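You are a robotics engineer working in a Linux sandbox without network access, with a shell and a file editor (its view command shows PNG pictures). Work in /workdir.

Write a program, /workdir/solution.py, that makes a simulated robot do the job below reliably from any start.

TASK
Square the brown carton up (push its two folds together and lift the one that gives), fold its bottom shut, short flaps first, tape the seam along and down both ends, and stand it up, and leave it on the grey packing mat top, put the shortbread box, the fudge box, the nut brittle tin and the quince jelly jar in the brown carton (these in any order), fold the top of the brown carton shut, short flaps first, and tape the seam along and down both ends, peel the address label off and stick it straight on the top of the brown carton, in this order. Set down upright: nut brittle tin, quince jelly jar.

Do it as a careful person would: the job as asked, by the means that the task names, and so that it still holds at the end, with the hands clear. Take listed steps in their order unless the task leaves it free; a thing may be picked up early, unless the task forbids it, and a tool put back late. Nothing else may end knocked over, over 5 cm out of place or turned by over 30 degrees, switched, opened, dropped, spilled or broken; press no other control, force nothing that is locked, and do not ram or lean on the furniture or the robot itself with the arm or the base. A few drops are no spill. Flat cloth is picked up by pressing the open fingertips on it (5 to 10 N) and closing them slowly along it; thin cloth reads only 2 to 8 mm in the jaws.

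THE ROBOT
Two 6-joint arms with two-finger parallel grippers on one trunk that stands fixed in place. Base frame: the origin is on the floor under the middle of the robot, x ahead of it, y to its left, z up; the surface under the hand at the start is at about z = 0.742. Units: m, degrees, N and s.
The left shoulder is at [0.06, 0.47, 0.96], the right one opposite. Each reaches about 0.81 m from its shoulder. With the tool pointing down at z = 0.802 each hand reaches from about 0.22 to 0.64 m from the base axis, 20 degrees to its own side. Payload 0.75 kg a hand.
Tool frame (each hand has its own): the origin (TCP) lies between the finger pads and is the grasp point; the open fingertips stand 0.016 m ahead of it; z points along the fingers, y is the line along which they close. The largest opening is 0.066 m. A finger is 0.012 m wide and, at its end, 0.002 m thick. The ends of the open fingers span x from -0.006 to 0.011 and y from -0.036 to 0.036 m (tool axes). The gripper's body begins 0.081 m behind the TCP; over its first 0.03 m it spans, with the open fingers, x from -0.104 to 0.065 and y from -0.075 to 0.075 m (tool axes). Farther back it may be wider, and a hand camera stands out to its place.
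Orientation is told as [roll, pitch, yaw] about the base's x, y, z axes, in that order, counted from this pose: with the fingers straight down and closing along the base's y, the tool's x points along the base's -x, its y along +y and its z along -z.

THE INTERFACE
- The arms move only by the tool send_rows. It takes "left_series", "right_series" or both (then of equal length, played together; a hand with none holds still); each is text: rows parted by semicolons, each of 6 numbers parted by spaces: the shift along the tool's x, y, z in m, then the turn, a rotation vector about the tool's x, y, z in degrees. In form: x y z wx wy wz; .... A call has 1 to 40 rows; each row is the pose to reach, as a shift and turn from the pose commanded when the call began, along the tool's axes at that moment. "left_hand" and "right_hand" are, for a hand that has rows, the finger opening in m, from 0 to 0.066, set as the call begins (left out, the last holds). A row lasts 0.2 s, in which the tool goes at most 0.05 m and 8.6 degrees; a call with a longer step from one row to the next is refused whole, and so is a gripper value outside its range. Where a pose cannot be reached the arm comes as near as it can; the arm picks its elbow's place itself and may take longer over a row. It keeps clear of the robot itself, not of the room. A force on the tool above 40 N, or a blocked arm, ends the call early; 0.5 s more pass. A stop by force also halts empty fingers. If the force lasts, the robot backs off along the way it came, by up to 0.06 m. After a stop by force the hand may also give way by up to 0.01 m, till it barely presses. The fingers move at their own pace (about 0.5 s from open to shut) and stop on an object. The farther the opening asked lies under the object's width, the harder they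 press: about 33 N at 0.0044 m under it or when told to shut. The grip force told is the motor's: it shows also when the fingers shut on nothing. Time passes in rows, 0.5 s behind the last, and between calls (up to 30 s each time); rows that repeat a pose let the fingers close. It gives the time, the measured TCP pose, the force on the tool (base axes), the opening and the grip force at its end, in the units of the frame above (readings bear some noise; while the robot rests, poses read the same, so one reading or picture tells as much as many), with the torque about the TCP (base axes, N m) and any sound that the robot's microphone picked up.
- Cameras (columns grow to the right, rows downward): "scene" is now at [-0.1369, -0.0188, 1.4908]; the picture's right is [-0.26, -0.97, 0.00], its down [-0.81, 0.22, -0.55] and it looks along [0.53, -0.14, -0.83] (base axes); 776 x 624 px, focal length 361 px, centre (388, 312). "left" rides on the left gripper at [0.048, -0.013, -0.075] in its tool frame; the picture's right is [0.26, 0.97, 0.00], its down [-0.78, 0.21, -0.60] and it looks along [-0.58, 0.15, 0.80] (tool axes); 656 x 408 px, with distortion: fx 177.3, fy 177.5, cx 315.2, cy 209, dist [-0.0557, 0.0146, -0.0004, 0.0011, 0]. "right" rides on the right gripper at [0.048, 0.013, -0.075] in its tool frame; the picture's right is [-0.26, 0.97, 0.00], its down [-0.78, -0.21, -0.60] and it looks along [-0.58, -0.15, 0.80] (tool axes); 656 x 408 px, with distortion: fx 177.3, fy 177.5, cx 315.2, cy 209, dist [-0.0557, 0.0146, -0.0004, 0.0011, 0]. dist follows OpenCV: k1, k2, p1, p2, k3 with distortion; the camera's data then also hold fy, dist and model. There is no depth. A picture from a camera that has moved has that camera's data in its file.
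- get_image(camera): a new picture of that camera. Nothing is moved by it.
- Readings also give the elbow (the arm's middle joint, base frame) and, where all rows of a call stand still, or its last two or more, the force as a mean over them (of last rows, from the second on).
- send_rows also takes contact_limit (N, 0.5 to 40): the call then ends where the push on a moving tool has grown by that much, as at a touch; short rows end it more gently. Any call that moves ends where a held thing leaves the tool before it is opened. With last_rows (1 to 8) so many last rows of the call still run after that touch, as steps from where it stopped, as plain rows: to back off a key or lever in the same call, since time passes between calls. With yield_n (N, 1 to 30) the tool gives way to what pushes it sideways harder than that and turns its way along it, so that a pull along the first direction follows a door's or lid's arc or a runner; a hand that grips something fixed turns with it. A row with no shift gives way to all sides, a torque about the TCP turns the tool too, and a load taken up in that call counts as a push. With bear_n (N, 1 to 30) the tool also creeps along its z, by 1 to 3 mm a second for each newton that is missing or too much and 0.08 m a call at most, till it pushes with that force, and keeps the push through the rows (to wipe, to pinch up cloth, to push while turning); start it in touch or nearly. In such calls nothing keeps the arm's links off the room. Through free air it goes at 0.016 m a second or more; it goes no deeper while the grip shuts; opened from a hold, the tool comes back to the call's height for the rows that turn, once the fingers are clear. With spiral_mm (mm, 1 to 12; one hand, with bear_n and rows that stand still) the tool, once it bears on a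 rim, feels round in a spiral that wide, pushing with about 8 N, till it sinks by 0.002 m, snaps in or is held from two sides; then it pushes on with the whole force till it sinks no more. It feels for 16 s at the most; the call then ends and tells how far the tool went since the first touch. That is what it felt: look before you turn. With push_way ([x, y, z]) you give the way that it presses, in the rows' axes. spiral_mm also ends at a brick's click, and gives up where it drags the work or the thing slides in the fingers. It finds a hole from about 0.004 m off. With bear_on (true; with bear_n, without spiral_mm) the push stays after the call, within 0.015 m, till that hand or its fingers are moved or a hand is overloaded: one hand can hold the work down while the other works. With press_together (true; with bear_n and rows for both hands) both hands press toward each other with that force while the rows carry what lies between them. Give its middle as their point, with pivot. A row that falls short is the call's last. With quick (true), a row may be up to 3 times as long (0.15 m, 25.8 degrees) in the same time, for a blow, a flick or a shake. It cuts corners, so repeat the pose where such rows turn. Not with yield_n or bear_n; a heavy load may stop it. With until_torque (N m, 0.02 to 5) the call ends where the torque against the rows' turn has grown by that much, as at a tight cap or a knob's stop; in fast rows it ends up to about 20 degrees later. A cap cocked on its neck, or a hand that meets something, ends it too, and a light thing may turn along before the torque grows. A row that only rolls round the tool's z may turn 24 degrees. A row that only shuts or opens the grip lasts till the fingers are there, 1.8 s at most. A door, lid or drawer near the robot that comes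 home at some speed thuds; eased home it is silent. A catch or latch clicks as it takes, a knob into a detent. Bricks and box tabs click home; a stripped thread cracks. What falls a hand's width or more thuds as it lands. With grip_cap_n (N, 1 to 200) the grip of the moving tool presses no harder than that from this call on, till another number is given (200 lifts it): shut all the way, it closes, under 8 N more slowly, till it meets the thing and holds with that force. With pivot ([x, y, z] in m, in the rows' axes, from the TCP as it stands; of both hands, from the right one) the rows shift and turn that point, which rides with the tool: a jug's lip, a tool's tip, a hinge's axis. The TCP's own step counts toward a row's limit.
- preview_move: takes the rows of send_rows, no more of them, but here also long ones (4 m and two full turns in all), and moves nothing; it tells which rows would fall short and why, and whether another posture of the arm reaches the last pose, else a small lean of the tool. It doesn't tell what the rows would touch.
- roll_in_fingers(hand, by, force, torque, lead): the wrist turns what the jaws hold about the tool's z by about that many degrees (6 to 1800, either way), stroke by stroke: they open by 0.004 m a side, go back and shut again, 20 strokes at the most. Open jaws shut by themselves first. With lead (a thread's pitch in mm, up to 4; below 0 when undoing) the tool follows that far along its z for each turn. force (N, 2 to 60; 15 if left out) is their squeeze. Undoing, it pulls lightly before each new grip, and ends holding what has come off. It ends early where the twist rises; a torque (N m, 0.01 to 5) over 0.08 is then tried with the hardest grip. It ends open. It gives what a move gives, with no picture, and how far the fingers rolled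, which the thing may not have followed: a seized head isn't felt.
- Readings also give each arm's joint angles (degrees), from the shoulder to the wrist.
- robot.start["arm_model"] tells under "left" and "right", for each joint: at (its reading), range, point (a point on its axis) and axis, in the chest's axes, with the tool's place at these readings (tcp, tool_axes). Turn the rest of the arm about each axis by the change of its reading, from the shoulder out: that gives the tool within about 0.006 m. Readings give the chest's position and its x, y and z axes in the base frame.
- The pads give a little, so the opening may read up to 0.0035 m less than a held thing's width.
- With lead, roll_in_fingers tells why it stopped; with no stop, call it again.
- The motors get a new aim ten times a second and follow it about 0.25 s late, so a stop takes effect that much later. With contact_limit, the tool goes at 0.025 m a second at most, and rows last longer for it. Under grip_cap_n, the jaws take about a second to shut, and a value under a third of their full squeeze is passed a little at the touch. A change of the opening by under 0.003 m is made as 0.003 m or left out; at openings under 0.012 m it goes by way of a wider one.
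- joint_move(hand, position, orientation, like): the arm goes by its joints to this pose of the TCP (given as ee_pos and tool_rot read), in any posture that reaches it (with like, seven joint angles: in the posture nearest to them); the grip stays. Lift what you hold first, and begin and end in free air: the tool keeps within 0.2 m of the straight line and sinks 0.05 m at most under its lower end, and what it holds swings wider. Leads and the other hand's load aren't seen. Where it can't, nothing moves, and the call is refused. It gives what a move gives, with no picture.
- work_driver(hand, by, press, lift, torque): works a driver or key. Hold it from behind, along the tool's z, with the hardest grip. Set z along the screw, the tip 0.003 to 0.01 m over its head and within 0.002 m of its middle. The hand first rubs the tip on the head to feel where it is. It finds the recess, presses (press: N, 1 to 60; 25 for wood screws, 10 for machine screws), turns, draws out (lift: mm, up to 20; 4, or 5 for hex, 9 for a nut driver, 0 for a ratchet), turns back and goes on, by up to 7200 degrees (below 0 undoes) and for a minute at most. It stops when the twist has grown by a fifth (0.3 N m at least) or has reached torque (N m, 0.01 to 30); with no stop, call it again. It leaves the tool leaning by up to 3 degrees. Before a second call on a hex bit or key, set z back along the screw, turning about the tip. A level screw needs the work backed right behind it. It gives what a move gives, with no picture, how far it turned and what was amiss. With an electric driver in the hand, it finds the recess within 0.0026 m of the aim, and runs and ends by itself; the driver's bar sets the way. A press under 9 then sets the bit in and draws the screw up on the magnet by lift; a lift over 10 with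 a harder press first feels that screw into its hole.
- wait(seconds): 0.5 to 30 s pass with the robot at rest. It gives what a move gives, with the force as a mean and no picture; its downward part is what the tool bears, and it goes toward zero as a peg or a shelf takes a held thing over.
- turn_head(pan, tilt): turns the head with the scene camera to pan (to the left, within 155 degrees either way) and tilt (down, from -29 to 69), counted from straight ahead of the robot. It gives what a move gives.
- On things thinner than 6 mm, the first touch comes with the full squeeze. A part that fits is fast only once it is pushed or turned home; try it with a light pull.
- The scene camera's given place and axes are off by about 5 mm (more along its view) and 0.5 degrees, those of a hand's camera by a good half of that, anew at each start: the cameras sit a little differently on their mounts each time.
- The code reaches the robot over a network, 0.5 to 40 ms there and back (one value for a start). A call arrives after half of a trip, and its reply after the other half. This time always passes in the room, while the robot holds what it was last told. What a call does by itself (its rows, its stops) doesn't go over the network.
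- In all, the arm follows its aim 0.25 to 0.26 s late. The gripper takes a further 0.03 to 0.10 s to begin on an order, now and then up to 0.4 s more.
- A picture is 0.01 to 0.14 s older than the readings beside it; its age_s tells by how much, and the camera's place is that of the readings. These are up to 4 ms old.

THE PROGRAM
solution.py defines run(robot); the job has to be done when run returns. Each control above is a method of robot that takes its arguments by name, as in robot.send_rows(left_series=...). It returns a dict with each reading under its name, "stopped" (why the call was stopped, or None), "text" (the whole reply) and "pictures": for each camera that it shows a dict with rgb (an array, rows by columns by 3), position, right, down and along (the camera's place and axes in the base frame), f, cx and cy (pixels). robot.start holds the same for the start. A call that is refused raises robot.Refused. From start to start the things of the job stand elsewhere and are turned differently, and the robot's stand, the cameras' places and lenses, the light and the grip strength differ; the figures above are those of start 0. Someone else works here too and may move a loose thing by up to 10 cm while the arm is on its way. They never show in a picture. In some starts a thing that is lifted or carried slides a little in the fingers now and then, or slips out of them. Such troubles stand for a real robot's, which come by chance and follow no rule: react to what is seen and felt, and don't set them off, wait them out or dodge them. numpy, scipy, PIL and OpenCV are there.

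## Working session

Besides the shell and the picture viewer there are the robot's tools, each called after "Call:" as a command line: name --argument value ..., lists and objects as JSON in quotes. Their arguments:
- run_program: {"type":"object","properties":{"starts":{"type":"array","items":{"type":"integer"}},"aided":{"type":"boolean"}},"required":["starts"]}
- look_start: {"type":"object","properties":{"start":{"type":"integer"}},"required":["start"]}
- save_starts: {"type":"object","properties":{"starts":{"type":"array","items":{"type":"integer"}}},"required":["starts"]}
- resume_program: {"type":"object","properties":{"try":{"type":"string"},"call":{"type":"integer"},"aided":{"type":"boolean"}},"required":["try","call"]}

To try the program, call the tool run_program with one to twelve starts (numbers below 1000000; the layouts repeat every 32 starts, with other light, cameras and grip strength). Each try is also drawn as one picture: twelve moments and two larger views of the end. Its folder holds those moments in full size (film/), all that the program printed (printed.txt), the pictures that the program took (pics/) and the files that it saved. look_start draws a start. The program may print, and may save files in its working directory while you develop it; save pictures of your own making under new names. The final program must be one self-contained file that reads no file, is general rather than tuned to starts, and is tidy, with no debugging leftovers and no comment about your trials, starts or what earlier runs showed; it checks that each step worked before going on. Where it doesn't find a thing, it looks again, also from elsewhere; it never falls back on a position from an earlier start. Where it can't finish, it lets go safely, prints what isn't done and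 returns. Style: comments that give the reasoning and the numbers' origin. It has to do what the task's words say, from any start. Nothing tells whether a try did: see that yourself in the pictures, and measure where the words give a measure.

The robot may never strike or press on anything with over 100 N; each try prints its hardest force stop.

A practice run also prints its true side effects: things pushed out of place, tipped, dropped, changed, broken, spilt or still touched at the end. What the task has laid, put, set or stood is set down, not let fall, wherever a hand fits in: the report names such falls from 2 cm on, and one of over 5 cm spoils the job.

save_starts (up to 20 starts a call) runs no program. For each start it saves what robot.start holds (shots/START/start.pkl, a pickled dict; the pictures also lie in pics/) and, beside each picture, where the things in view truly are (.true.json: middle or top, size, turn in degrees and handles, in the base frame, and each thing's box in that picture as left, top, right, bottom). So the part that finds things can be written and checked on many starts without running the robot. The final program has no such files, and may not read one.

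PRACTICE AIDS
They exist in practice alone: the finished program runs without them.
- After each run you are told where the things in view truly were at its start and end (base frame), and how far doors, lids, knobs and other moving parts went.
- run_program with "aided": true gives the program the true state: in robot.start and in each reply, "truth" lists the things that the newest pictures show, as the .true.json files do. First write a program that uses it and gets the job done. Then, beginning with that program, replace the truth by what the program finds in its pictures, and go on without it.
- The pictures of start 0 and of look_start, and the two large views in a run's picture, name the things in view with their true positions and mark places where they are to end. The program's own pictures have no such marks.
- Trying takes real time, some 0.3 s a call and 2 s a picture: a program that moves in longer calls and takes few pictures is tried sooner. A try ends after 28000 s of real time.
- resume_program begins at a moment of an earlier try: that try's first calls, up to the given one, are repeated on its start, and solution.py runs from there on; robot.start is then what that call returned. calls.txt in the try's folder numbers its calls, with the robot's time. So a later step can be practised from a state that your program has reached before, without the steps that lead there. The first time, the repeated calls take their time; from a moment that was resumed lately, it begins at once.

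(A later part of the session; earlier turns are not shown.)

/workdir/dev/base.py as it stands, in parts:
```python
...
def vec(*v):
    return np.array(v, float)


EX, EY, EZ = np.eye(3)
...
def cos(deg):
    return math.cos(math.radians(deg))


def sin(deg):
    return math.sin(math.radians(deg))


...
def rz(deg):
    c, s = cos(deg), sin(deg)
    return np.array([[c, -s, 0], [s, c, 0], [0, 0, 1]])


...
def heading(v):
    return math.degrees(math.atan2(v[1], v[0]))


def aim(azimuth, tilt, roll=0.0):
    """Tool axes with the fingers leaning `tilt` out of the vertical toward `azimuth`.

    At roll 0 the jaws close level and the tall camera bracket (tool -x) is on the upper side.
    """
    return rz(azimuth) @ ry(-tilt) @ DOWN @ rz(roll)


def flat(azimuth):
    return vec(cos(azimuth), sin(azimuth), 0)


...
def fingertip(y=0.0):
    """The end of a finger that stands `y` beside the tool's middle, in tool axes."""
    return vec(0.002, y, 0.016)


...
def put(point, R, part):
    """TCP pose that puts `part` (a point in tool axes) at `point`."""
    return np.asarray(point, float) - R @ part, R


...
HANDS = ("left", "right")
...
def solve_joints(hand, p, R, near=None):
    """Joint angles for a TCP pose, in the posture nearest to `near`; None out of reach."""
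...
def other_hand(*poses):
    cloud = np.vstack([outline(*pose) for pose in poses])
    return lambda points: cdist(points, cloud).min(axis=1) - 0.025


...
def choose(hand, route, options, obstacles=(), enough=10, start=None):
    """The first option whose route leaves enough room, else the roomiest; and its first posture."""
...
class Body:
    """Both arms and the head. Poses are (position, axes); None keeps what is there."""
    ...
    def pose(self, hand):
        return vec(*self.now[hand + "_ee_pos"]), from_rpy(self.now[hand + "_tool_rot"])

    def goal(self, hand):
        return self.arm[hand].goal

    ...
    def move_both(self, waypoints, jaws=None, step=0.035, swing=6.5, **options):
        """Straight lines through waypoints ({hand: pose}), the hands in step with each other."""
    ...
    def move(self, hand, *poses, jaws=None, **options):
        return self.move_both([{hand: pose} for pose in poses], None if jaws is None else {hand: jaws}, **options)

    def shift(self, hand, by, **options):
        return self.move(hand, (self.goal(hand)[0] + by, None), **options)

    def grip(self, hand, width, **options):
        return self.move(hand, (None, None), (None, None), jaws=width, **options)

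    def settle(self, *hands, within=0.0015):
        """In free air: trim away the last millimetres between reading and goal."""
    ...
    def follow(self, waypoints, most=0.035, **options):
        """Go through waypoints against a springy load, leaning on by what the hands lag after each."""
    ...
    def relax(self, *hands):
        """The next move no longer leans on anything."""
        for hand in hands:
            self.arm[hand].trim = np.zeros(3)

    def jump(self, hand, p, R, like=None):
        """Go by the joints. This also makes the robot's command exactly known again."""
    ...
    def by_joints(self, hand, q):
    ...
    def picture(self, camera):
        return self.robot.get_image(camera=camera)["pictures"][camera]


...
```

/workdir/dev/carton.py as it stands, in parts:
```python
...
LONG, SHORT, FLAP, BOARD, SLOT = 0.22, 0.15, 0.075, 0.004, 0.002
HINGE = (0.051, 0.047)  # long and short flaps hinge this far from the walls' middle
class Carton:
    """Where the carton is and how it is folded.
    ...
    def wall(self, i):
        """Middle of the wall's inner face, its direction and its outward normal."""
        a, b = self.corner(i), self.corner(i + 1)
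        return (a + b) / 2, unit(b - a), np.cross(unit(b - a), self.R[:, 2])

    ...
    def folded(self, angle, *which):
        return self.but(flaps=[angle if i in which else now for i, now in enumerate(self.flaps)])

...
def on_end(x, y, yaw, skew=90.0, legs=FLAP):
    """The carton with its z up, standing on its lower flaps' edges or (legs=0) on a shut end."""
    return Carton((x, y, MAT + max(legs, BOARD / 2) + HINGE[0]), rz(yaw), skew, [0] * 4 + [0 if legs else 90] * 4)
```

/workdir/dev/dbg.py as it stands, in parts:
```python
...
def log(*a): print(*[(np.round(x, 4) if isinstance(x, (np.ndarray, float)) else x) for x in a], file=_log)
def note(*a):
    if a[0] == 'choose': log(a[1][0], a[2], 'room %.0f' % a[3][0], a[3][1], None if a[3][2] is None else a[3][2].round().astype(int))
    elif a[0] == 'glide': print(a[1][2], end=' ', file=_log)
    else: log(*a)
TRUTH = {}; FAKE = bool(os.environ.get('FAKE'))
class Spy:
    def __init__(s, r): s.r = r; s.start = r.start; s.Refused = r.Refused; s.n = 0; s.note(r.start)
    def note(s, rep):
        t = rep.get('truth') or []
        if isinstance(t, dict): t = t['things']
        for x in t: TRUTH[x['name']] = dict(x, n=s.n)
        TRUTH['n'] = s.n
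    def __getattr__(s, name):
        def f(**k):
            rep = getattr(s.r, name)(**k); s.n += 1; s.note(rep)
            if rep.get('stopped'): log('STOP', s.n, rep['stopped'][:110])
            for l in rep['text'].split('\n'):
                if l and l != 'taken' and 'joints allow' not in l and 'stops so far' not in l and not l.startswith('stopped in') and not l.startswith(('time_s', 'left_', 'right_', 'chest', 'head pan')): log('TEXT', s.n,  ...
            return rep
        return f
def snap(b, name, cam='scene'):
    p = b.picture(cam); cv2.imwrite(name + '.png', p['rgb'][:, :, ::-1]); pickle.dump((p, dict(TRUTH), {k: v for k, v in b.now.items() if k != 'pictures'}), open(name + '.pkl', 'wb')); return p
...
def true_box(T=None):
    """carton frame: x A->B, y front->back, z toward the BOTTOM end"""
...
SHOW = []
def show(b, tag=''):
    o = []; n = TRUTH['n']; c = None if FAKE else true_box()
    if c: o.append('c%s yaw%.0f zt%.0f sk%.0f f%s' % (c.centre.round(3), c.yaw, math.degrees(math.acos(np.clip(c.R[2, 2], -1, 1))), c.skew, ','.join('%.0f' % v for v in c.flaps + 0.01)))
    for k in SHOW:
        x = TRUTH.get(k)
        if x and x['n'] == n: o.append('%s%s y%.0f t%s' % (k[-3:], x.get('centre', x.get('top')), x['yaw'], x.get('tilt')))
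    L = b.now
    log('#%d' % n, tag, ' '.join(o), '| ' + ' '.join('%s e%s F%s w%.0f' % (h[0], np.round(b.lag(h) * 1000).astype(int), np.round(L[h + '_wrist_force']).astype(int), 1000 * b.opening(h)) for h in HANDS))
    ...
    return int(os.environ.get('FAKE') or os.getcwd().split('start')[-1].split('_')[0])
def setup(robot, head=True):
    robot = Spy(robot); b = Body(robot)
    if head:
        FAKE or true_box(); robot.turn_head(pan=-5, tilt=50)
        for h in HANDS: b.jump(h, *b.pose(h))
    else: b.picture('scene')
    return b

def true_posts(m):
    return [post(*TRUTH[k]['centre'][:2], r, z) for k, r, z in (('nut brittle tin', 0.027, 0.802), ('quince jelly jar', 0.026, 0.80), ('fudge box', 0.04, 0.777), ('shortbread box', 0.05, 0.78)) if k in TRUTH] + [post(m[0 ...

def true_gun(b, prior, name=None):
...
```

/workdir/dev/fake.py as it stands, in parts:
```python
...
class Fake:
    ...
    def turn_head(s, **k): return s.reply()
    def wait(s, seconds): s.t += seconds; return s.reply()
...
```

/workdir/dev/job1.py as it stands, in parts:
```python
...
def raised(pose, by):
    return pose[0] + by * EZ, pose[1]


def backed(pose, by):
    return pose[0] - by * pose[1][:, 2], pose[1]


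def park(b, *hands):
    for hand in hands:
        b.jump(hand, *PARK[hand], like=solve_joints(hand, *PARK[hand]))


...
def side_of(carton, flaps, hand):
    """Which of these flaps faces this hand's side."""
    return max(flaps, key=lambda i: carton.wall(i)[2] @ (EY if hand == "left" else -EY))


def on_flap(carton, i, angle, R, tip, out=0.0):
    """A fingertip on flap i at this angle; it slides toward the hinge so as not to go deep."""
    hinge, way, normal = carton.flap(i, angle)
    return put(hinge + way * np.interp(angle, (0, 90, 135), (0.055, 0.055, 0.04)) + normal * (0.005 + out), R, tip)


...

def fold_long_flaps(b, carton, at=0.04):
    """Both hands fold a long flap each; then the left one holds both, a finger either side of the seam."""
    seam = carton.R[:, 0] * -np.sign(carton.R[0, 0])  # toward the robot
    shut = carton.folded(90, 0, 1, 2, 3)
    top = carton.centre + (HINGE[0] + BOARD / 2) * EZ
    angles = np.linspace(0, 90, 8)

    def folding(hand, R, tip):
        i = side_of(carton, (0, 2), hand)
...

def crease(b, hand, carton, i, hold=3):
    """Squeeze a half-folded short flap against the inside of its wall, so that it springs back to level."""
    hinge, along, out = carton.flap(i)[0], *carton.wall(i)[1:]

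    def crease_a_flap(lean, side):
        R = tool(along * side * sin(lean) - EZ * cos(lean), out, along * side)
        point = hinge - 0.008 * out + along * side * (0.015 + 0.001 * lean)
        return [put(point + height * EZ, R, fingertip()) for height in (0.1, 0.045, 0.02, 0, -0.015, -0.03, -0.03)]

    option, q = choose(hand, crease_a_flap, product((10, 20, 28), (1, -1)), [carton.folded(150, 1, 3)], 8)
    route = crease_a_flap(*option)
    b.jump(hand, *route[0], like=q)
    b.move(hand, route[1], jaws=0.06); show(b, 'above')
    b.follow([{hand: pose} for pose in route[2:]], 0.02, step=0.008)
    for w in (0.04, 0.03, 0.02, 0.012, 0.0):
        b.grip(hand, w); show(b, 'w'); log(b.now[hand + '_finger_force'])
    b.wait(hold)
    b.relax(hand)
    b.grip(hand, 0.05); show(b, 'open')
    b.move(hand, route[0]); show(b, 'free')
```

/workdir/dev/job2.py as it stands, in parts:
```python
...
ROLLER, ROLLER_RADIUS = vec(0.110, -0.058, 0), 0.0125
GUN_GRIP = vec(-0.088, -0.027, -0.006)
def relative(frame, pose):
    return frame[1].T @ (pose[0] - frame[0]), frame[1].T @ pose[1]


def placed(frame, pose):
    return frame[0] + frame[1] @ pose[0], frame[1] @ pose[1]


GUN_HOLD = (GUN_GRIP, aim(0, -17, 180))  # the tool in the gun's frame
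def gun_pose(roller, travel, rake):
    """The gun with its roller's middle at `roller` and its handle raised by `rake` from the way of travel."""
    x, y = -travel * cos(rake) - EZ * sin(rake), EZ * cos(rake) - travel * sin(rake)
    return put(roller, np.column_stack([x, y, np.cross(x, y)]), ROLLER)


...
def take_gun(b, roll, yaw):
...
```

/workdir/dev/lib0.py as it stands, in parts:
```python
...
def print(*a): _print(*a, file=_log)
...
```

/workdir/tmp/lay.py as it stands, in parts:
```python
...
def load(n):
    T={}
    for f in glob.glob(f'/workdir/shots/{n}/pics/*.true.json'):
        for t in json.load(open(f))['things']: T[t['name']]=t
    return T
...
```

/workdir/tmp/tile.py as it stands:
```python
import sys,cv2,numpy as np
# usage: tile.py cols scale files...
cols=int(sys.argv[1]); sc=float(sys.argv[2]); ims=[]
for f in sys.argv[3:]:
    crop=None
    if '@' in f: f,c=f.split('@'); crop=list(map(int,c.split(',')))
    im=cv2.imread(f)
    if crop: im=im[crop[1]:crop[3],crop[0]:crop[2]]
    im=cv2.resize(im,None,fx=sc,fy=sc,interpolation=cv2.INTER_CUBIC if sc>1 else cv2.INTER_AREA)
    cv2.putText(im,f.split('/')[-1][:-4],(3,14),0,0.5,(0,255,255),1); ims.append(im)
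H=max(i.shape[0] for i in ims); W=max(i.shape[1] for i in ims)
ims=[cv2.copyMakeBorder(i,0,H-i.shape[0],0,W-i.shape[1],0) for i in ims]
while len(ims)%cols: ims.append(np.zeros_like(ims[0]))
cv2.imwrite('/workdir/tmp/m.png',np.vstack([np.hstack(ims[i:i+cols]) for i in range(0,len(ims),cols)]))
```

```bash
cd /workdir
python3 - <<'EOF'
s=open('/workdir/dev/dbg.py').read()
s=s.replace('''            rep = getattr(s.r, name)(**k); s.n += 1; s.note(rep)
''','''            s.save(); rep = getattr(s.r, name)(**k); s.n += 1; s.note(rep); s.last = rep if 'left_ee_pos' in rep else s.last
''')
s=s.replace("s.n = 0; s.note(r.start)","s.n = 0; s.note(r.start); s.last = r.start; s.body = None; s.file = open('state.pkl', 'wb'); s.kept = None")
s=s.replace('''    def __getattr__(s, name):''','''    def save(s): pass
    def __getattr__(s, name):''')
a=s.index('def setup'); z=s.index('def true_posts')
s=s[:a]+'''import glob, copy
def freeze(v):
    if isinstance(v, Carton): return ('Carton', vars(v))
    if isinstance(v, dict): return {k: freeze(x) for k, x in v.items() if not callable(x) or isinstance(x, Carton)}
    return v
def thaw(v):
    if isinstance(v, tuple) and len(v) == 2 and isinstance(v[0], str) and v[0] == 'Carton': return Carton(**v[1])
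    if isinstance(v, dict): return {k: thaw(x) for k, x in v.items()}
    return v
def mark(b, name):
    """a resume point: resume at the call number that is logged"""
    b.wait(0.5); log('MARK', name, 'call', OFFSET[0] + b.robot.n)
    pickle.dump(dict(t=b.now['time_s'], p=b.now['left_ee_pos'] + b.now['right_ee_pos'], n=OFFSET[0] + b.robot.n, name=name, last=freeze(LAST[0]), arms={h: vars(b.arm[h]) for h in HANDS}, mem=freeze(b.mem)), open('mark_%s.pkl' % name, 'wb'))
OFFSET = [0]
def setup(robot, head=True, offset=0):
    robot = Spy(robot); b = Body(robot); b.mem = {}; OFFSET[0] = offset
    if head:
        FAKE or true_box(); robot.turn_head(pan=-5, tilt=50)
        for h in HANDS: b.jump(h, *b.pose(h))
        return b
    for f in sorted(glob.glob('/workdir/runs/*/mark_*.pkl'))[::-1]:
        m = pickle.load(open(f, 'rb'))
        if (os.environ.get('MARK') and f.endswith(os.environ['MARK'] + '.pkl')) or (abs(m['t'] - b.now['time_s']) < 0.3 and np.abs(vec(*m['p']) - vec(*b.now['left_ee_pos'], *b.now['right_ee_pos'])).max() < 0.001):
            for h in HANDS:
                vars(b.arm[h]).update(m['arms'][h])
                if FAKE: robot.r.cmd[h] = b.arm[h].command; robot.r.q[h] = b.arm[h].q
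            b.mem = thaw(m['mem']); OFFSET[0] = m['n']; LAST[0] = thaw(m['last']); log('resumed', f); break
    if FAKE: b.wait(1)
    b.picture('scene')
    return b

'''+s[z:]
open('/workdir/dev/dbg.py','w').write(s)
s=open('/workdir/dev/job1.py').read()
a=s.index('def fold_long_flaps'); z=s.index('def crease')
s=s[:a]+'''def fold_long_flaps(b, carton, hold=3):
    """Both hands fold a long flap each, face to face so that the carton stays put. They spring half back."""
    shut = carton.folded(90, 0, 1, 2, 3)
    plan, obstacles = {}, [shut]
    for hand in HANDS:
        i = side_of(carton, (0, 2), hand)

        def fold_a_long_flap(turned, tilt, roll):
            R = aim(heading(-carton.wall(i)[2]) + turned, tilt, roll)
            poses = [on_flap(carton, i, angle, R, fingertip()) for angle in np.linspace(0, 90, 7)]
            beside = on_flap(carton, i, 0, R, fingertip(), 0.025)
            return [raised(beside, 0.05), beside] + poses + [raised(backed(poses[-1], 0.07), 0.04)]
        option, q = choose(hand, fold_a_long_flap, product((0, 15, -15, 30, -30), (55, 45), (180, 0)), obstacles, 8)
        plan[hand] = fold_a_long_flap(*option)
        obstacles = obstacles + [other_hand(*plan[hand][-2:])]
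        b.jump(hand, *plan[hand][0], like=q)
    route = [dict(zip(HANDS, poses)) for poses in zip(plan["left"], plan["right"])]
    b.move_both(route[1:2], {hand: 0.04 for hand in HANDS}); show(b, 'beside')
    b.follow(route[2:-1] + route[-2:-1], step=0.008)
    b.wait(hold); show(b, 'held')
    b.relax(*HANDS)
    b.move_both(route[-1:], step=0.02); show(b, 'free')
    return carton.folded(55, 0, 2)


def lid(carton):
    """The middle of the shut end's outside, and the way along its seam toward the robot."""
    return carton.centre + (HINGE[0] + BOARD / 2) * EZ, carton.R[:, 0] * -np.sign(carton.R[0, 0])


def hold_shut(b, carton, at, high=0.05, give=0.003):
    """The left hand presses both long flaps down, a finger either side of the seam."""
    top, seam = lid(carton)

    def hold_both_flaps(turned, tilt, roll):
        R = aim(heading(seam) + 180 - turned, tilt, roll)
        return [put(top + at * seam + z * EZ, R, fingertip()) for z in (high + 0.04, *np.linspace(high, -give, 5))]

    option, q = choose("left", hold_both_flaps, product((35, 45), (50, 42, 35), (180, 0)), [carton.folded(90, 0, 1, 2, 3)], 8)
    route = hold_both_flaps(*option)
    b.jump("left", *route[0], like=q)
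    b.move("left", route[1], jaws=0.066)
    b.settle("left"); show(b, 'above')
    b.follow([{"left": pose} for pose in route[2:] + route[-1:]], step=0.008)


'''+s[z:]
open('/workdir/dev/job1.py','w').write(s)
EOF
cat > dev/e15.py <<'EOF'


look = true_carton
def run(robot):
    b = setup(robot, False, 167); m = (0.46, -0.16); posts = true_posts(m)
    park(b, *HANDS)
    try:
        c = look(b, on_end(0.428, -0.145, -26, 87).folded(100, 1, 3)); show(b, 'F')
        c = fold_long_flaps(b, c); park(b, *HANDS); snap(b, 'G'); c = look(b, c); show(b, 'G'); b.mem['c'] = c; mark(b, 'G')
        g = TRUTH['red tape gun']; take_gun(b, vec(*g['centre']) + rz(g['yaw']) @ vec(0.0305, 0.009, 0), g['yaw']); mark(b, 'gun')
        hold_shut(b, c, 0.06); snap(b, 'held'); snap(b, 'held_l', 'left')
        c = look(b, c); top, t = lid(c); hold = [GUN_HOLD]
        def at(s, z, rake): return placed(gun_pose(top + s * t + z * EZ, t, rake), hold[0])
        def measure(name=None):
            tool_now = b.pose('right'); g = true_gun(b, placed(tool_now, relative(hold[0], (np.zeros(3), np.eye(3)))), name); hold[0] = relative(g, tool_now)
            r = g[0] + g[1] @ ROLLER - top; show(b, 'roller s%.4f side%.4f z%.4f rake %.0f' % (r @ t, r @ np.cross(EZ, t), r[2], math.degrees(math.atan2(-g[1][2, 0], -g[1][:, 0] @ t))))
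        e = 0.114 + ROLLER_RADIUS
        def tape(): return [at(-e - 0.04, 0.04, 100), at(-e - 0.02, -0.05, 105), at(-e, -0.05, 105), at(-e, 0, 105), at(-0.114, 0.012, 85), at(-0.08, 0.012, 60), at(0.114, 0.012, 40), at(e, 0, 25), at(e, -0.05, 25)]
        _, q = choose('right', tape, [()], [c.folded(90, 0, 1, 2, 3)])
        b.jump('right', *tape()[0], like=q); b.move('right', tape()[0]); b.settle('right'); measure()
        b.move('right', tape()[1]); b.settle('right'); measure(); b.move('right', tape()[1]); b.settle('right'); measure('t0')
        b.mem.update(c=c, hold=hold[0]); mark(b, 'ready')
        for k, w in enumerate([(-e - 0.004, -0.05, 105), (-e + 0.008, -0.05, 105), (-e + 0.015, -0.05, 105)] + [(-e + 0.015, z, 105) for z in (-0.04, -0.03, -0.02, -0.01)] + [(-e + 0.012, 0, 105), (-0.112, 0.003, 100), (-0.10, 0.002, 95), (-0.085, 0.002, 90), (-0.07, 0.002, 85), (-0.055, 0.002, 80), (-0.04, 0.002, 75), (-0.02, 0.002, 75)]):
            b.move('right', at(*w), step=0.006, swing=3); measure('u%d' % k if k in (2, 8, 11, 14) else None)
        b.mem.update(c=c, hold=hold[0]); mark(b, 'mid')
    except Stuck as e: log('STUCK', e)
EOF
./mk job1 job2 e15 && python3 dev/fake.py 4 && cut -c1-170 tmp/fake/log.txt | grep -E 'room|STUCK|MARK'
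```

```text
fake 4 ok: calls 69 time 88
l fold_a_long_flap room 9 (15, 55, 180) [  37   52   29 -130  -74  -67]
r fold_a_long_flap room 19 (0, 55, 180) [ 16 -16 130  63  43  92]
MARK G call 188
MARK gun call 207
l hold_both_flaps room 28 (35, 50, 0) [62 31 66 -2 33  2]
r tape room 24 () [  7  31  78 -60 -64  69]
MARK ready call 224
MARK mid call 240
```

```bash
cd /workdir && python3 - <<'EOF'
s=open('/workdir/dev/job1.py').read()
s=s.replace("product((0, 15, -15, 30, -30), (55, 45), (180, 0)), obstacles, 8)","product((0, 20, -20, 40, -40), (55, 45), (180, 0)), obstacles, 18)")
s=s.replace("b.move_both(route[1:2], {hand: 0.04 for hand in HANDS}); show(b, 'beside')\n    b.follow(route[2:-1] + route[-2:-1], step","b.move_both(route[1:2], {hand: 0.0 for hand in HANDS}); show(b, 'beside')\n    b.follow(route[2:-1] + route[-2:-1], step")
open('/workdir/dev/job1.py','w').write(s)
EOF
./mk job1 job2 e15 && python3 dev/fake.py 4 && cut -c1-170 tmp/fake/log.txt | grep -E 'room|STUCK'
```

```text
fake 4 ok: calls 69 time 88
l fold_a_long_flap room 25 (40, 55, 180) [ 43  33  63  42  42 125]
r fold_a_long_flap room 19 (0, 55, 180) [ 16 -16 130  63  43  92]
l hold_both_flaps room 28 (35, 50, 0) [62 31 66 -2 33  2]
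r tape room 24 () [  7  31  78 -60 -64  69]
```

Call:
resume_program --try "runs/030_start4" --call 167 --aided true

```text
start 4: the program ran to its end; ended at 321 s after 97 calls; force stops 0; side effects: parcel back bottom is still touched; parcel front bottom is still touched; parcel gun is still touched; picture: runs/035_start4/film.png
truly, at the start (base frame, m): grey packing mat top top [0.46, -0.16, 0.741], turned -90.0 degrees; shortbread box middle [0.419, 0.221, 0.76], turned -85.0 degrees; brown carton inside top [0.415, -0.085, 0.82], turned -90.0 degrees; fudge box middle [0.31, 0.113, 0.758], turned 94.0 degrees; nut brittle tin middle [0.491, 0.116, 0.771], turned -117.0 degrees; quince jelly jar middle [0.486, 0.243, 0.769], turned -96.0 degrees; address label middle [0.58, 0.15, 0.815], turned -90.0 degrees; brown carton left bottom flap middle [0.375, -0.05, 0.75], turned to 0.0 degrees (shut 90.0, open 0.0); brown carton front bottom flap middle [0.371, -0.085, 0.743], turned to 0.0 degrees (shut 90.0, open 0.0); brown carton back bottom flap middle [0.371, -0.235, 0.752], turned to 0.0 degrees (shut 90.0, open 0.0); brown carton left wall middle [0.46, -0.05, 0.75], turned to 2.0 degrees (shut 90.0, open 0.0); brown carton back wall middle [0.46, -0.235, 0.752], turned to 178.0 degrees (shut 90.0, open 0.0); label feeder middle [0.606, 0.15, 0.777], turned -90.0 degrees; brown carton left top flap middle [0.545, -0.05, 0.75], turned to 0.0 degrees (shut 90.0, open 0.0); brown carton front top flap middle [0.549, -0.085, 0.743], turned to 0.0 degrees (shut 90.0, open 0.0)
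truly, at the end (base frame, m): brown carton middle [0.38, -0.216, 0.868], turned -34.0 degrees; shortbread box middle [0.419, 0.221, 0.76], turned -85.0 degrees; brown carton inside top [0.422, -0.152, 0.913], turned -34.0 degrees; fudge box middle [0.31, 0.113, 0.758], turned 94.0 degrees; nut brittle tin middle [0.491, 0.116, 0.771], turned -117.0 degrees; quince jelly jar middle [0.486, 0.243, 0.769], turned -96.0 degrees; address label middle [0.58, 0.15, 0.815], turned -90.0 degrees; brown carton left bottom flap middle [0.36, -0.111, 0.907], turned to 102.2 degrees (shut 90.0, open 0.0); brown carton front bottom flap middle [0.401, -0.184, 0.918], turned to 91.0 degrees (shut 90.0, open 0.0); red tape gun middle [0.45, -0.169, 1.081], turned -34.0 degrees; brown carton left wall middle [0.329, -0.09, 0.868], turned to 89.6 degrees (shut 90.0, open 0.0); brown carton back bottom flap middle [0.444, -0.12, 0.918], turned to 90.6 degrees (shut 90.0, open 0.0); brown carton back wall middle [0.465, -0.088, 0.868], turned to 90.4 degrees (shut 90.0, open 0.0); brown carton left top flap middle [0.329, -0.09, 0.783], turned to -0.0 degrees (shut 90.0, open 0.0); brown carton front top flap middle [0.38, -0.215, 0.779], turned to 1.2 degrees (shut 90.0, open 0.0); label feeder middle [0.606, 0.15, 0.777], turned -90.0 degrees
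truly, parts that move: brown carton left bottom flap turns from 90 (shut) to 0 (open) degrees: 0 at the start, 0 to 103.4 on the way, 102.2 at the end; brown carton front bottom flap turns from 90 (shut) to 0 (open) degrees: 0 at the start, 0 to 91 on the way, 91 at the end; brown carton back bottom flap turns from 90 (shut) to 0 (open) degrees: 0 at the start, -1.3 to 90.9 on the way, 90.6 at the end; brown carton left wall turns from 90 (shut) to 0 (open) degrees: 2 at the start, 2 to 89.6 on the way, 89.6 at the end; brown carton back wall turns from 90 (shut) to 0 (open) degrees: 178 at the start, 90.4 to 178 on the way, 90.4 at the end; brown carton left top flap turns from 90 (shut) to 0 (open) degrees: 0 at the start, 0 to 0 on the way, -0 at the end; brown carton front top flap turns from 90 (shut) to 0 (open) degrees: 0 at the start, 0 to 4.7 on the way, 1.2 at the end; brown carton right bottom flap turns from 90 (shut) to 0 (open) degrees: 104.2 at the start, 104.1 to 104.2 on the way, 104.1 at the end
```

```bash
cd /workdir && ./lg 70 200 | sed 's/ 0\./ ./g; s/-0\./-./g'
```

```text
== runs/035_start4
#4 F c[ .428 -.144  .868] yaw-26 zt0 sk87 f1,104,-1,103,1,0,0,0 | l e[ 0  0 -6] F[ 2  0 -1] w55 r e[ 2  1 -4] F[4 2 1] w50
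l fold_a_long_flap room 25 (40, 55, 180) [  43   33   63 -138  -42  -55]
r fold_a_long_flap room 19 (0, 55, 180) [ 17 -16 129  63  42  93]
#7 beside c[ .428 -.145  .868] yaw-26 zt0 sk87 f1,104,-1,103,1,0,1,0 | l e[ 0  1 -2] F[-2  0  1] w0 r e[0 0 1] F[ 1 -1  2] w0
#8 follow c[ .428 -.145  .868] yaw-27 zt0 sk87 f4,104,2,103,1,0,1,0 | l e[8 5 0] F[-5  7  1] w0 r e[ 2 -1  1] F[-4 -4  0] w0
#9 follow c[ .433 -.142  .868] yaw-30 zt0 sk87 f12,104,9,103,1,0,1,0 | l e[18 13  0] F[-3  9  1] w0 r e[ 1 -2 -1] F[-7 -5  2] w0
#10 follow c[ .433 -.144  .868] yaw-31 zt0 sk87 f27,104,20,103,1,0,1,0 | l e[20 13  2] F[-1 12  2] w0 r e[ 1 -3  1] F[-7 -8  2] w0
#11 follow c[ .432 -.146  .868] yaw-32 zt0 sk87 f46,104,40,103,2,0,-0,0 | l e[18 10  2] F[-1 13  3] w0 r e[ 3 -3 -1] F[-7 -9  2] w0
#12 follow c[ .426 -.153  .868] yaw-34 zt0 sk88 f65,104,54,102,5,0,-1,0 | l e[12  4  7] F[3 6 4] w0 r e[0 3 2] F[-5 -6  4] w0
#13 follow c[ .423 -.154  .868] yaw-34 zt0 sk89 f78,104,83,102,5,0,-1,0 | l e[-18 -13   2] F[-3  4  5] w0 r e[-1  2  2] F[-1 -3  4] w0
#14 follow c[ .423 -.153  .868] yaw-33 zt0 sk89 f90,104,91,102,3,0,2,0 | l e[-13  -8   6] F[-2  2 11] w0 r e[-3  4  1] F[1 1 6] w0
#15 follow c[ .423 -.153  .868] yaw-33 zt0 sk89 f91,104,91,102,3,0,2,0 | l e[-1 -3  6] F[-4  4 10] w0 r e[-2  3  1] F[0 0 6] w0
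#16 held c[ .423 -.153  .868] yaw-33 zt0 sk89 f91,104,91,102,3,0,2,0 | l e[-1 -3  6] F[-3  3  9] w0 r e[-2  3  1] F[-1  0  9] w0
#17 free c[ .423 -.152  .868] yaw-33 zt0 sk89 f51,104,52,102,2,0,1,0 | l e[ 1  0 -2] F[ 5 -6 -1] w0 r e[-1  0 -2] F[ 0  1 -3] w0
#21 G c[ .423 -.152  .868] yaw-33 zt0 sk89 f51,104,52,102,2,0,1,0 | l e[ 1 -1 -5] F[ 4 -2  0] w0 r e[-1  2 -9] F[ 0  1 -2] w0
MARK G call 189
#26 grip c[ .423 -.153  .868] yaw-33 zt0 sk89 f51,104,52,102,2,0,1,0 | l e[ 1 -1 -5] F[ 3 -2  2] w0 r e[0 1 0] F[1 1 5] w22
#29 turned c[ .423 -.153  .868] yaw-33 zt0 sk89 f51,104,52,102,2,0,1,0 | l e[ 0  0 -6] F[ 2 -1  0] w0 r e[ 0 -1  1] F[-1 -1 -3] w45
#33 grip c[ .423 -.153  .868] yaw-33 zt0 sk89 f51,104,52,102,2,0,1,0 | l e[ 0  0 -6] F[ 2 -2  0] w0 r e[1 0 0] F[2 0 6] w22
#35 up c[ .423 -.153  .868] yaw-33 zt0 sk89 f51,104,52,102,2,0,1,0 | l e[ 0  0 -5] F[ 1 -1  0] w0 r e[ 0  0 -6] F[-7 -1 -7] w22
MARK gun call 208
l hold_both_flaps room 28 (35, 50, 0) [ 60  31  65  11  34 -14]
#46 above c[ .423 -.152  .868] yaw-33 zt0 sk89 f51,104,52,102,2,0,1,0 | l e[ 0  0 -1] F[ 1 -3  3] w66 r e[ 11  -1 -28] F[ 3  0 -5] w22
#47 follow c[ .423 -.152  .868] yaw-33 zt0 sk89 f54,104,59,102,2,0,1,0 | l e[0 0 3] F[-1  2  4] w66 r e[ 11  -1 -28] F[ 3  0 -5] w22
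#48 follow c[ .423 -.152  .868] yaw-33 zt0 sk89 f63,104,67,102,2,0,1,0 | l e[ 0 -1  5] F[ 0 -2  5] w66 r e[ 11  -1 -28] F[ 4  0 -5] w22
#49 follow c[ .424 -.151  .868] yaw-33 zt0 sk89 f76,104,79,102,1,0,1,0 | l e[ 0 -2  6] F[ 0 -1  8] w66 r e[ 11  -1 -28] F[ 3  0 -4] w22
#50 follow c[ .424 -.151  .868] yaw-33 zt0 sk89 f91,104,89,102,1,0,1,0 | l e[5 0 9] F[ 2 -1 11] w66 r e[ 11  -1 -27] F[ 4 -1 -5] w22
#51 follow c[ .424 -.151  .868] yaw-33 zt0 sk89 f91,104,90,102,1,0,1,0 | l e[ 2 -2  8] F[ 4 -3 16] w66 r e[ 11  -1 -27] F[ 4 -1 -5] w22
r tape room 24 () [  5  23  90 -54 -62  61]
#58 roller s-.1627 side0.0085 z0.0381 rake 99 c[ .424 -.151  .868] yaw-33 zt0 sk89 f91,104,90,102,1,0,1,0 | l e[ 2 -2  8] F[ 2 -2 16] w66 r e[ 1 -1  0] F[ 2  0 -8] w22
#62 roller s-.1429 side0.0074 z-.0520 rake 106 c[ .424 -.151  .868] yaw-33 zt0 sk89 f91,104,90,102,1,0,1,0 | l e[ 2 -2  8] F[ 2 -2 15] w66 r e[0 1 0] F[ 0  0 -3] w22
#65 roller s-.1441 side0.0006 z-.0491 rake 106 c[ .424 -.151  .868] yaw-33 zt0 sk89 f91,104,90,102,1,0,1,0 | l e[ 2 -2  8] F[ 3 -2 16] w66 r e[ 1  0 -1] F[ 7  1 -8] w22
MARK ready call 233
#68 roller s-.1278 side0.0025 z-.0473 rake 106 c[ .424 -.151  .868] yaw-33 zt0 sk89 f91,104,90,102,1,0,1,0 | l e[ 2 -2  8] F[ 2 -2 16] w66 r e[1 1 1] F[ 9  1 -8] w22
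#70 roller s-.1279 side0.0072 z-.0495 rake 104 c[ .424 -.151  .868] yaw-33 zt0 sk89 f91,104,90,102,1,0,1,0 | l e[ 2 -2  8] F[ 2 -2 15] w66 r e[ 3 -7  1] F[ 9  0 -8] w22
#72 roller s-.1289 side0.0067 z-.0514 rake 103 c[ .424 -.151  .868] yaw-33 zt0 sk89 f91,104,90,102,1,0,1,0 | l e[ 1 -2  8] F[ 1 -1 14] w66 r e[  5 -11   2] F[10 -1 -9] w22
#74 roller s-.1273 side0.0056 z-.0432 rake 103 c[ .423 -.151  .869] yaw-33 zt1 sk89 f91,104,90,102,1,0,1,0 | l e[ 1 -2  8] F[ 1 -1 16] w66 r e[ 4 -9  1] F[  3  -2 -10] w22
#76 roller s-.1256 side0.0071 z-.0336 rake 103 c[ .422 -.15   .869] yaw-33 zt1 sk89 f91,104,91,102,1,0,1,0 | l e[ 1 -2  8] F[ 1  0 14] w66 r e[ 4 -7  0] F[ 3 -2 -9] w22
#78 roller s-.1241 side0.0046 z-.0216 rake 104 c[ .421 -.15   .87 ] yaw-33 zt1 sk89 f91,104,91,102,1,0,1,0 | l e[ 1 -2  8] F[ 1  0 15] w66 r e[  5 -10   0] F[10 -1 -9] w22
#80 roller s-.1223 side0.0048 z-.0130 rake 104 c[ .421 -.15   .87 ] yaw-33 zt2 sk89 f91,104,91,102,1,0,1,0 | l e[ 1 -2  8] F[ 1  0 15] w66 r e[ 3 -5  0] F[ 3 -1 -8] w22
#82 roller s-.1240 side0.0048 z-.0020 rake 104 c[ .421 -.15   .87 ] yaw-33 zt1 sk89 f91,104,91,102,1,0,1,0 | l e[ 1 -2  8] F[ 1 -1 15] w66 r e[ 3 -4  0] F[ 2 -1 -9] w22
#84 roller s-.1205 side0.0022 z0.0056 rake 100 c[ .424 -.152  .868] yaw-33 zt0 sk89 f91,104,90,102,1,0,1,0 | l e[ 1 -2  8] F[ 1  0 15] w66 r e[ 4 -7  3] F[10  0 -6] w22
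TEXT 85 heard: rip
#86 roller s-.1123 side0.0050 z0.0110 rake 94 c[ .423 -.152  .868] yaw-33 zt0 sk90 f91,104,91,102,1,0,1,0 | l e[ 0 -2  7] F[ 0  0 13] w66 r e[ 4 -8  9] F[ 8 -1 -2] w22
#88 roller s-.0804 side-.0009 z0.0119 rake 92 c[ .423 -.152  .868] yaw-33 zt0 sk90 f91,104,91,102,1,0,1,0 | l e[ 0 -2  7] F[ 0 -1 15] w66 r e[ 1 -1  8] F[ 8  1 -4] w22
#90 roller s-.0691 side0.0013 z0.0110 rake 85 c[ .423 -.152  .868] yaw-33 zt0 sk90 f91,104,91,102,1,0,1,0 | l e[ 0 -2  7] F[ 1  0 15] w66 r e[0 0 8] F[ 7  2 -3] w22
#92 roller s-.0504 side0.0006 z0.0118 rake 81 c[ .423 -.152  .868] yaw-33 zt0 sk90 f91,104,91,102,1,0,1,0 | l e[ 0 -2  7] F[ 0  0 15] w66 r e[1 0 8] F[ 7  2 -4] w22
#94 roller s-.0402 side0.0009 z0.0117 rake 75 c[ .423 -.152  .868] yaw-33 zt0 sk90 f91,104,91,102,1,0,1,0 | l e[ 0 -2  7] F[ 1  0 15] w66 r e[ 1 -1  9] F[ 7  3 -3] w22
#96 roller s-.0204 side-.0001 z0.0118 rake 75 c[ .423 -.152  .868] yaw-33 zt0 sk90 f91,104,91,102,1,0,1,0 | l e[ 0 -2  7] F[ 1  1 14] w66 r e[1 0 9] F[ 5  2 -4] w22
MARK mid call 264
```

```bash
cd /workdir
cat >> dev/job2.py <<'EOF'


def lay_gun(b, roll, yaw):
    for q in ((-15, 10, 90, 0, -15, 0), (-25, 10, 85, 0, 40, 0), (-25, 10, 70, 0, 90, 80)):
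        b.by_joints("right", vec(*q))
    p, R = roll + rz(yaw) @ GUN_GRIP, aim(yaw, 0, 180)
    route = [(p + 0.2 * sin(a) * EZ + 0.1 * (1 - cos(a)) * flat(yaw), R) for a in range(75, -1, -15)]
    b.jump("right", route[0][0] + 0.06 * EZ, R, like=solve_joints("right", p, R)); show(b, 'hanging')
    b.move("right", *route, step=0.015); show(b, 'down')
    b.grip("right", 0.045)
    b.shift("right", 0.1 * EZ); show(b, 'laid')
EOF
cat > dev/e17.py <<'EOF'


look = true_carton
def run(robot):
    b = setup(robot, False); c = b.mem['c']; hold = [b.mem['hold']]; top, t = lid(c); e = 0.114 + ROLLER_RADIUS
    def at(s, z, rake): return placed(gun_pose(top + s * t + z * EZ, t, rake), hold[0])
    def measure(name=None):
        tool_now = b.pose('right'); g = true_gun(b, placed(tool_now, relative(hold[0], (np.zeros(3), np.eye(3)))), name); hold[0] = relative(g, tool_now)
        r = g[0] + g[1] @ ROLLER - top; show(b, 'roller s%.4f side%.4f z%.4f rake %.0f' % (r @ t, r @ np.cross(EZ, t), r[2], math.degrees(math.atan2(-g[1][2, 0], -g[1][:, 0] @ t))))
    try:
        b.relax('left'); b.move('left', raised(backed(b.goal('left'), 0.06), 0.02), step=0.01); show(b, 'left off'); park(b, 'left')
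        for w in [(0.0, 0.002, 75), (0.03, 0.002, 75), (0.03, 0.002, 65), (0.03, 0.002, 55), (0.03, 0.002, 45), (0.06, 0.002, 45), (0.09, 0.002, 45)]:
            b.move('right', at(*w), step=0.006, swing=3); measure()
        def hold_the_lid(turned, tilt, roll):
            R = aim(heading(t) + 90 + turned, tilt, roll)
            return [put(top - 0.04 * t - 0.03 * np.cross(t, EZ) * -1 * 0 + z * EZ, R, fingertip()) for z in (0.08, 0.02, 0, -0.008, -0.008)]
        option, q = choose('left', hold_the_lid, product((30, 50, 15), (50, 42), (180, 0)), [c.folded(90, 0, 1, 2, 3)], 18)
        route = hold_the_lid(*option); b.jump('left', *route[0], like=q); b.move('left', route[1], jaws=0.0); b.settle('left'); b.move('left', route[3], step=0.005); b.shift('left', -0.006 * EZ); show(b, 'pressed')
        b.mem.update(hold=hold[0]); mark(b, 'late')
        for k, w in enumerate([(0.112, 0.003, 40), (e - 0.007, 0, 35), (e - 0.012, -0.01, 30)] + [(e - 0.012, z, 25) for z in (-0.02, -0.035, -0.05)] + [(e - 0.012, -0.05, r) for r in (35, 45, 55, 65, 75)]):
            b.move('right', at(*w), step=0.006, swing=3); measure('v%d' % k if k in (1, 5, 10) else None)
            if k == 5: b.mem.update(hold=hold[0]); mark(b, 'end')
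        for w in ((e + 0.02, -0.045, 75), (e + 0.04, 0.0, 75), (e + 0.04, 0.06, 75)):
            b.move('right', at(*w), step=0.006, swing=3); measure()
        snap(b, 'off'); b.relax('left'); b.shift('left', 0.06 * EZ); park(b, 'left'); SHOW[:] = ['red tape gun']
        lay_gun(b, vec(0.508, -0.451, 0.769), 22); snap(b, 'done')
        b.jump('right', vec(0.56, -0.30, 0.95), aim(-35, 0)); snap(b, 'far', 'right')
    except Stuck as e: log('STUCK', e)
EOF
./mk job1 job2 e17 && MARK=mid python3 dev/fake.py 4 && cut -c1-170 tmp/fake/log.txt | grep -E 'room|STUCK'
```

```text
fake 4 ok: calls 10 time 17
l hold_the_lid room -180 None None
STUCK the left hand has no way to hold the lid
```

```bash
cd /workdir && sed -i 's/R = aim(heading(t) + 90 + turned, tilt, roll)/R = aim(heading(t) + 180 - turned, tilt, roll)/; s/product((30, 50, 15), (50, 42), (180, 0))/product((45, 35, 25), (55, 45), (180, 0))/; s/top - 0.04 \* t - 0.03 \* np.cross(t, EZ) \* -1 \* 0 + z/top - 0.0 * t + 0.03 * np.cross(t, EZ) + z/' dev/e17.py && ./mk job1 job2 e17 && MARK=mid python3 dev/fake.py 4 && cut -c1-170 tmp/fake/log.txt | grep -E 'room|STUCK'; python3 -c "
import numpy as np; t=np.array([-.84,.54,0]); print(np.cross(t,[0,0,1]))"
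```

```text
fake 4 ok: calls 40 time 66
l hold_the_lid room 24 (45, 55, 180) [ 51  42  52  36  40 135]
[ 0.54  0.84 -0.  ]
```

Call:
resume_program --try "runs/035_start4" --call 264 --aided true

```text
start 4: the program ran to its end; ended at 391 s after 67 calls; force stops 0; side effects: none; picture: runs/036_start4/film.png
truly, at the start (base frame, m): grey packing mat top top [0.46, -0.16, 0.741], turned -90.0 degrees; shortbread box middle [0.419, 0.221, 0.76], turned -85.0 degrees; brown carton inside top [0.415, -0.085, 0.82], turned -90.0 degrees; fudge box middle [0.31, 0.113, 0.758], turned 94.0 degrees; nut brittle tin middle [0.491, 0.116, 0.771], turned -117.0 degrees; quince jelly jar middle [0.486, 0.243, 0.769], turned -96.0 degrees; address label middle [0.58, 0.15, 0.815], turned -90.0 degrees; brown carton left bottom flap middle [0.375, -0.05, 0.75], turned to 0.0 degrees (shut 90.0, open 0.0); brown carton front bottom flap middle [0.371, -0.085, 0.743], turned to 0.0 degrees (shut 90.0, open 0.0); brown carton back bottom flap middle [0.371, -0.235, 0.752], turned to 0.0 degrees (shut 90.0, open 0.0); brown carton left wall middle [0.46, -0.05, 0.75], turned to 2.0 degrees (shut 90.0, open 0.0); brown carton back wall middle [0.46, -0.235, 0.752], turned to 178.0 degrees (shut 90.0, open 0.0); label feeder middle [0.606, 0.15, 0.777], turned -90.0 degrees; brown carton left top flap middle [0.545, -0.05, 0.75], turned to 0.0 degrees (shut 90.0, open 0.0); brown carton front top flap middle [0.549, -0.085, 0.743], turned to 0.0 degrees (shut 90.0, open 0.0)
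truly, at the end (base frame, m): brown carton middle [0.379, -0.216, 0.868], turned -33.0 degrees; shortbread box middle [0.419, 0.221, 0.76], turned -85.0 degrees; brown carton inside top [0.421, -0.152, 0.913], turned -33.0 degrees; fudge box middle [0.31, 0.113, 0.758], turned 94.0 degrees; nut brittle tin middle [0.491, 0.116, 0.771], turned -117.0 degrees; quince jelly jar middle [0.486, 0.243, 0.769], turned -96.0 degrees; address label middle [0.58, 0.15, 0.815], turned -90.0 degrees; brown carton right wall middle [0.515, -0.214, 0.868], turned to 89.6 degrees (shut 90.0, open 0.0); brown carton right bottom flap middle [0.484, -0.194, 0.905], turned to 104.5 degrees (shut 90.0, open 0.0); brown carton right top flap middle [0.515, -0.214, 0.783], turned to 0.3 degrees (shut 90.0, open 0.0); brown carton front bottom flap middle [0.4, -0.185, 0.918], turned to 90.4 degrees (shut 90.0, open 0.0); brown carton back bottom flap middle [0.444, -0.121, 0.918], turned to 91.2 degrees (shut 90.0, open 0.0); red tape gun middle [0.485, -0.469, 0.769], turned 25.0 degrees; brown carton back wall middle [0.465, -0.089, 0.868], turned to 90.4 degrees (shut 90.0, open 0.0); brown carton front top flap middle [0.38, -0.215, 0.779], turned to 1.8 degrees (shut 90.0, open 0.0); brown carton left bottom flap middle [0.36, -0.112, 0.907], turned to 102.2 degrees (shut 90.0, open 0.0)
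truly, parts that move: brown carton left bottom flap turns from 90 (shut) to 0 (open) degrees: 0 at the start, 0 to 103.4 on the way, 102.2 at the end; brown carton front bottom flap turns from 90 (shut) to 0 (open) degrees: 0 at the start, 0 to 91 on the way, 90.4 at the end; brown carton back bottom flap turns from 90 (shut) to 0 (open) degrees: 0 at the start, -1.3 to 91.2 on the way, 91.2 at the end; brown carton left wall turns from 90 (shut) to 0 (open) degrees: 2 at the start, 2 to 89.6 on the way, 89.6 at the end; brown carton back wall turns from 90 (shut) to 0 (open) degrees: 178 at the start, 90.4 to 178 on the way, 90.4 at the end; brown carton left top flap turns from 90 (shut) to 0 (open) degrees: 0 at the start, 0 to 0 on the way, -0 at the end; brown carton front top flap turns from 90 (shut) to 0 (open) degrees: 0 at the start, 0 to 4.7 on the way, 1.8 at the end; brown carton right bottom flap turns from 90 (shut) to 0 (open) degrees: 104.2 at the start, 104.1 to 104.5 on the way, 104.5 at the end
```

```bash
cd /workdir && cat > lg <<'EOF'
#!/bin/bash
# print the logs of the newest run (all its starts)
cd /workdir; n=$(ls runs | tail -1 | cut -d_ -f1); for r in runs/${n}_*; do echo "== $r"; tail -${1:-60} $r/log.txt | sed -E 's/([^0-9])0\./\1./g; s/\[ +/[/g; s/ +\]/]/g; s/ +/ /g' | cut -c1-${2:-190}; done
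EOF
./lg 70 200; R=runs/036_start4; python3 tmp/tile.py 3 1.5 $R/v1.png@270,150,600,430 $R/v5.png@270,150,600,430 $R/v10.png@270,150,600,430 $R/off.png@270,150,600,430 $R/done.png@270,150,600,430 $R/far.png@170,0,500,280
```

```text
== runs/036_start4
resumed /workdir/runs/035_start4/mark_mid.pkl
TEXT 2 heard: snap, rip
#2 left off c[.423 -.152 .868] yaw-33 zt0 sk90 f91,104,91,102,1,0,2,0 | l e[0 0 -2] F[4 -6 -1] w66 r e[1 0 9] F[6 1 -3] w22
TEXT 4 heard: rip
#5 roller s-.0000 side-.0003 z.0117 rake 75 c[.423 -.152 .868] yaw-33 zt0 sk90 f91,104,91,102,1,0,2,0 | l e[1 -2 -5] F[3 0 0] w66 r e[0 0 10] F[6 2 -2] w22
#7 roller s.0323 side.0005 z.0119 rake 76 c[.422 -.152 .868] yaw-33 zt0 sk90 f91,104,91,102,1,0,2,0 | l e[1 -2 -5] F[3 -1 1] w66 r e[0 0 9] F[6 4 -4] w22
TEXT 8 heard: rip
#9 roller s.0343 side.0002 z.0120 rake 65 c[.423 -.152 .868] yaw-33 zt0 sk90 f91,104,91,102,1,0,2,0 | l e[1 -2 -6] F[4 -2 1] w66 r e[-2 1 8] F[5 4 -4] w22
#11 roller s.0335 side.0017 z.0125 rake 56 c[.423 -.152 .868] yaw-33 zt0 sk90 f91,104,91,102,1,0,2,0 | l e[1 -2 -6] F[3 -1 0] w66 r e[-1 0 9] F[2 1 -2] w22
#13 roller s.0324 side-.0005 z.0123 rake 45 c[.423 -.152 .868] yaw-33 zt0 sk90 f91,104,91,102,1,0,2,0 | l e[0 -2 -6] F[3 -2 0] w66 r e[-1 1 8] F[0 0 1] w22
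TEXT 14 heard: rip
#15 roller s.0587 side.0010 z.0123 rake 44 c[.422 -.152 .868] yaw-33 zt0 sk90 f91,104,91,102,1,0,2,0 | l e[0 -2 -6] F[3 -2 1] w66 r e[-2 1 8] F[3 2 -2] w22
#17 roller s.0900 side.0003 z.0128 rake 44 c[.422 -.152 .868] yaw-33 zt0 sk90 f91,104,91,102,1,0,2,0 | l e[0 -2 -6] F[2 -1 0] w66 r e[0 0 9] F[-1 -5 0] w22
l hold_the_lid room 24 (45, 55, 180) [51 42 52 36 40 135]
TEXT 18 heard: rip
#24 pressed c[.422 -.152 .868] yaw-33 zt0 sk90 f91,104,91,102,1,0,2,0 | l e[18 2 20] F[5 5 13] w0 r e[5 -1 8] F[-4 -8 0] w22
MARK late call 289
TEXT 26 heard: rip
#27 roller s.1184 side.0137 z.0088 rake 41 c[.422 -.153 .868] yaw-34 zt0 sk90 f91,104,91,102,2,0,1,0 | l e[-2 -12 20] F[2 1 12] w0 r e[-2 2 7] F[-4 -5 -2] w22
#29 roller s.1269 side-.0011 z.0031 rake 37 c[.422 -.153 .868] yaw-34 zt0 sk90 f91,104,91,102,2,0,1,0 | l e[-13 -19 20] F[0 0 10] w0 r e[-3 2 6] F[-2 -5 -2] w22
#31 roller s.1271 side.0037 z-.0107 rake 33 c[.422 -.153 .868] yaw-34 zt0 sk90 f91,104,91,102,2,0,1,0 | l e[-13 -19 20] F[0 1 12] w0 r e[-5 2 6] F[0 1 -2] w22
#33 roller s.1259 side.0005 z-.0189 rake 27 c[.422 -.153 .868] yaw-34 zt0 sk90 f91,104,91,102,2,0,1,0 | l e[-14 -19 20] F[0 0 12] w0 r e[-8 2 4] F[-3 -2 -1] w22
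#35 roller s.1254 side.0032 z-.0348 rake 27 c[.422 -.153 .868] yaw-34 zt0 sk90 f91,104,91,102,2,0,1,0 | l e[-14 -19 20] F[0 0 12] w0 r e[-6 2 6] F[-2 2 -1] w22
#37 roller s.1268 side.0036 z-.0530 rake 28 c[.422 -.153 .868] yaw-34 zt0 sk90 f91,104,91,102,2,0,1,0 | l e[-14 -19 20] F[-1 0 12] w0 r e[-6 1 5] F[-3 -3 0] w22
MARK end call 302
#40 roller s.1328 side-.0009 z-.0507 rake 36 c[.422 -.153 .868] yaw-34 zt0 sk90 f91,104,91,102,2,0,1,0 | l e[-7 -15 19] F[3 -1 12] w0 r e[-14 6 4] F[-2 6 -9] w22
#42 roller s.1363 side.0040 z-.0494 rake 46 c[.422 -.153 .868] yaw-34 zt0 sk90 f91,104,91,102,2,0,1,0 | l e[3 -10 20] F[3 0 12] w0 r e[-20 8 4] F[-2 6 -10] w22
#44 roller s.1524 side.0012 z-.0447 rake 56 c[.422 -.153 .868] yaw-34 zt0 sk90 f91,104,91,102,2,0,1,0 | l e[8 -7 20] F[5 -1 10] w0 r e[-32 15 9] F[-6 10 -3] w22
#46 roller s.1675 side-.0025 z-.0372 rake 67 c[.422 -.153 .868] yaw-34 zt0 sk90 f90,104,91,102,2,0,1,0 | l e[14 -3 20] F[8 -2 9] w0 r e[-44 21 17] F[-11 8 -1] w22
#48 roller s.1776 side-.0138 z-.0287 rake 76 c[.422 -.153 .868] yaw-34 zt0 sk90 f90,104,91,102,2,0,1,0 | l e[26 5 20] F[10 -1 8] w0 r e[-53 28 23] F[-14 4 8] w22
#50 roller s.1851 side-.0137 z-.0263 rake 77 c[.422 -.153 .868] yaw-34 zt0 sk90 f90,104,91,102,2,0,1,0 | l e[18 -1 20] F[6 -1 9] w0 r e[-27 14 18] F[-5 6 0] w22
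TEXT 51 heard: snap
#52 roller s.1901 side.0072 z.0035 rake 80 c[.422 -.153 .868] yaw-34 zt0 sk90 f90,104,91,102,2,0,1,0 | l e[-9 -17 19] F[1 0 12] w0 r e[-4 4 3] F[-1 3 -9] w23
#54 roller s.1620 side-.0016 z.0625 rake 74 c[.422 -.153 .868] yaw-34 zt0 sk90 f90,104,91,102,2,0,1,0 | l e[-13 -20 19] F[0 -2 11] w0 r e[-1 3 1] F[0 2 -9] w22
#61 hanging c[.422 -.152 .868] yaw-34 zt0 sk90 f90,104,91,102,2,0,1,0 gun[.541, -.449, .964] y21 t53 | l e[1 -2 -5] F[3 -1 1] w0 r e[-1 0 -6] F[0 0 0] w22
#62 down c[.422 -.152 .868] yaw-34 zt0 sk90 f90,104,91,102,2,0,1,0 gun[.485, -.469, .769] y25 t1 | l e[0 -1 -5] F[2 -2 1] w0 r e[1 -1 3] F[1 -1 8] w22
#64 laid c[.422 -.152 .868] yaw-34 zt0 sk90 f90,104,91,102,2,0,1,0 gun[.485, -.469, .769] y25 t0 | l e[0 -1 -5] F[2 -2 0] w0 r e[1 -2 0] F[0 0 -3] w45
```

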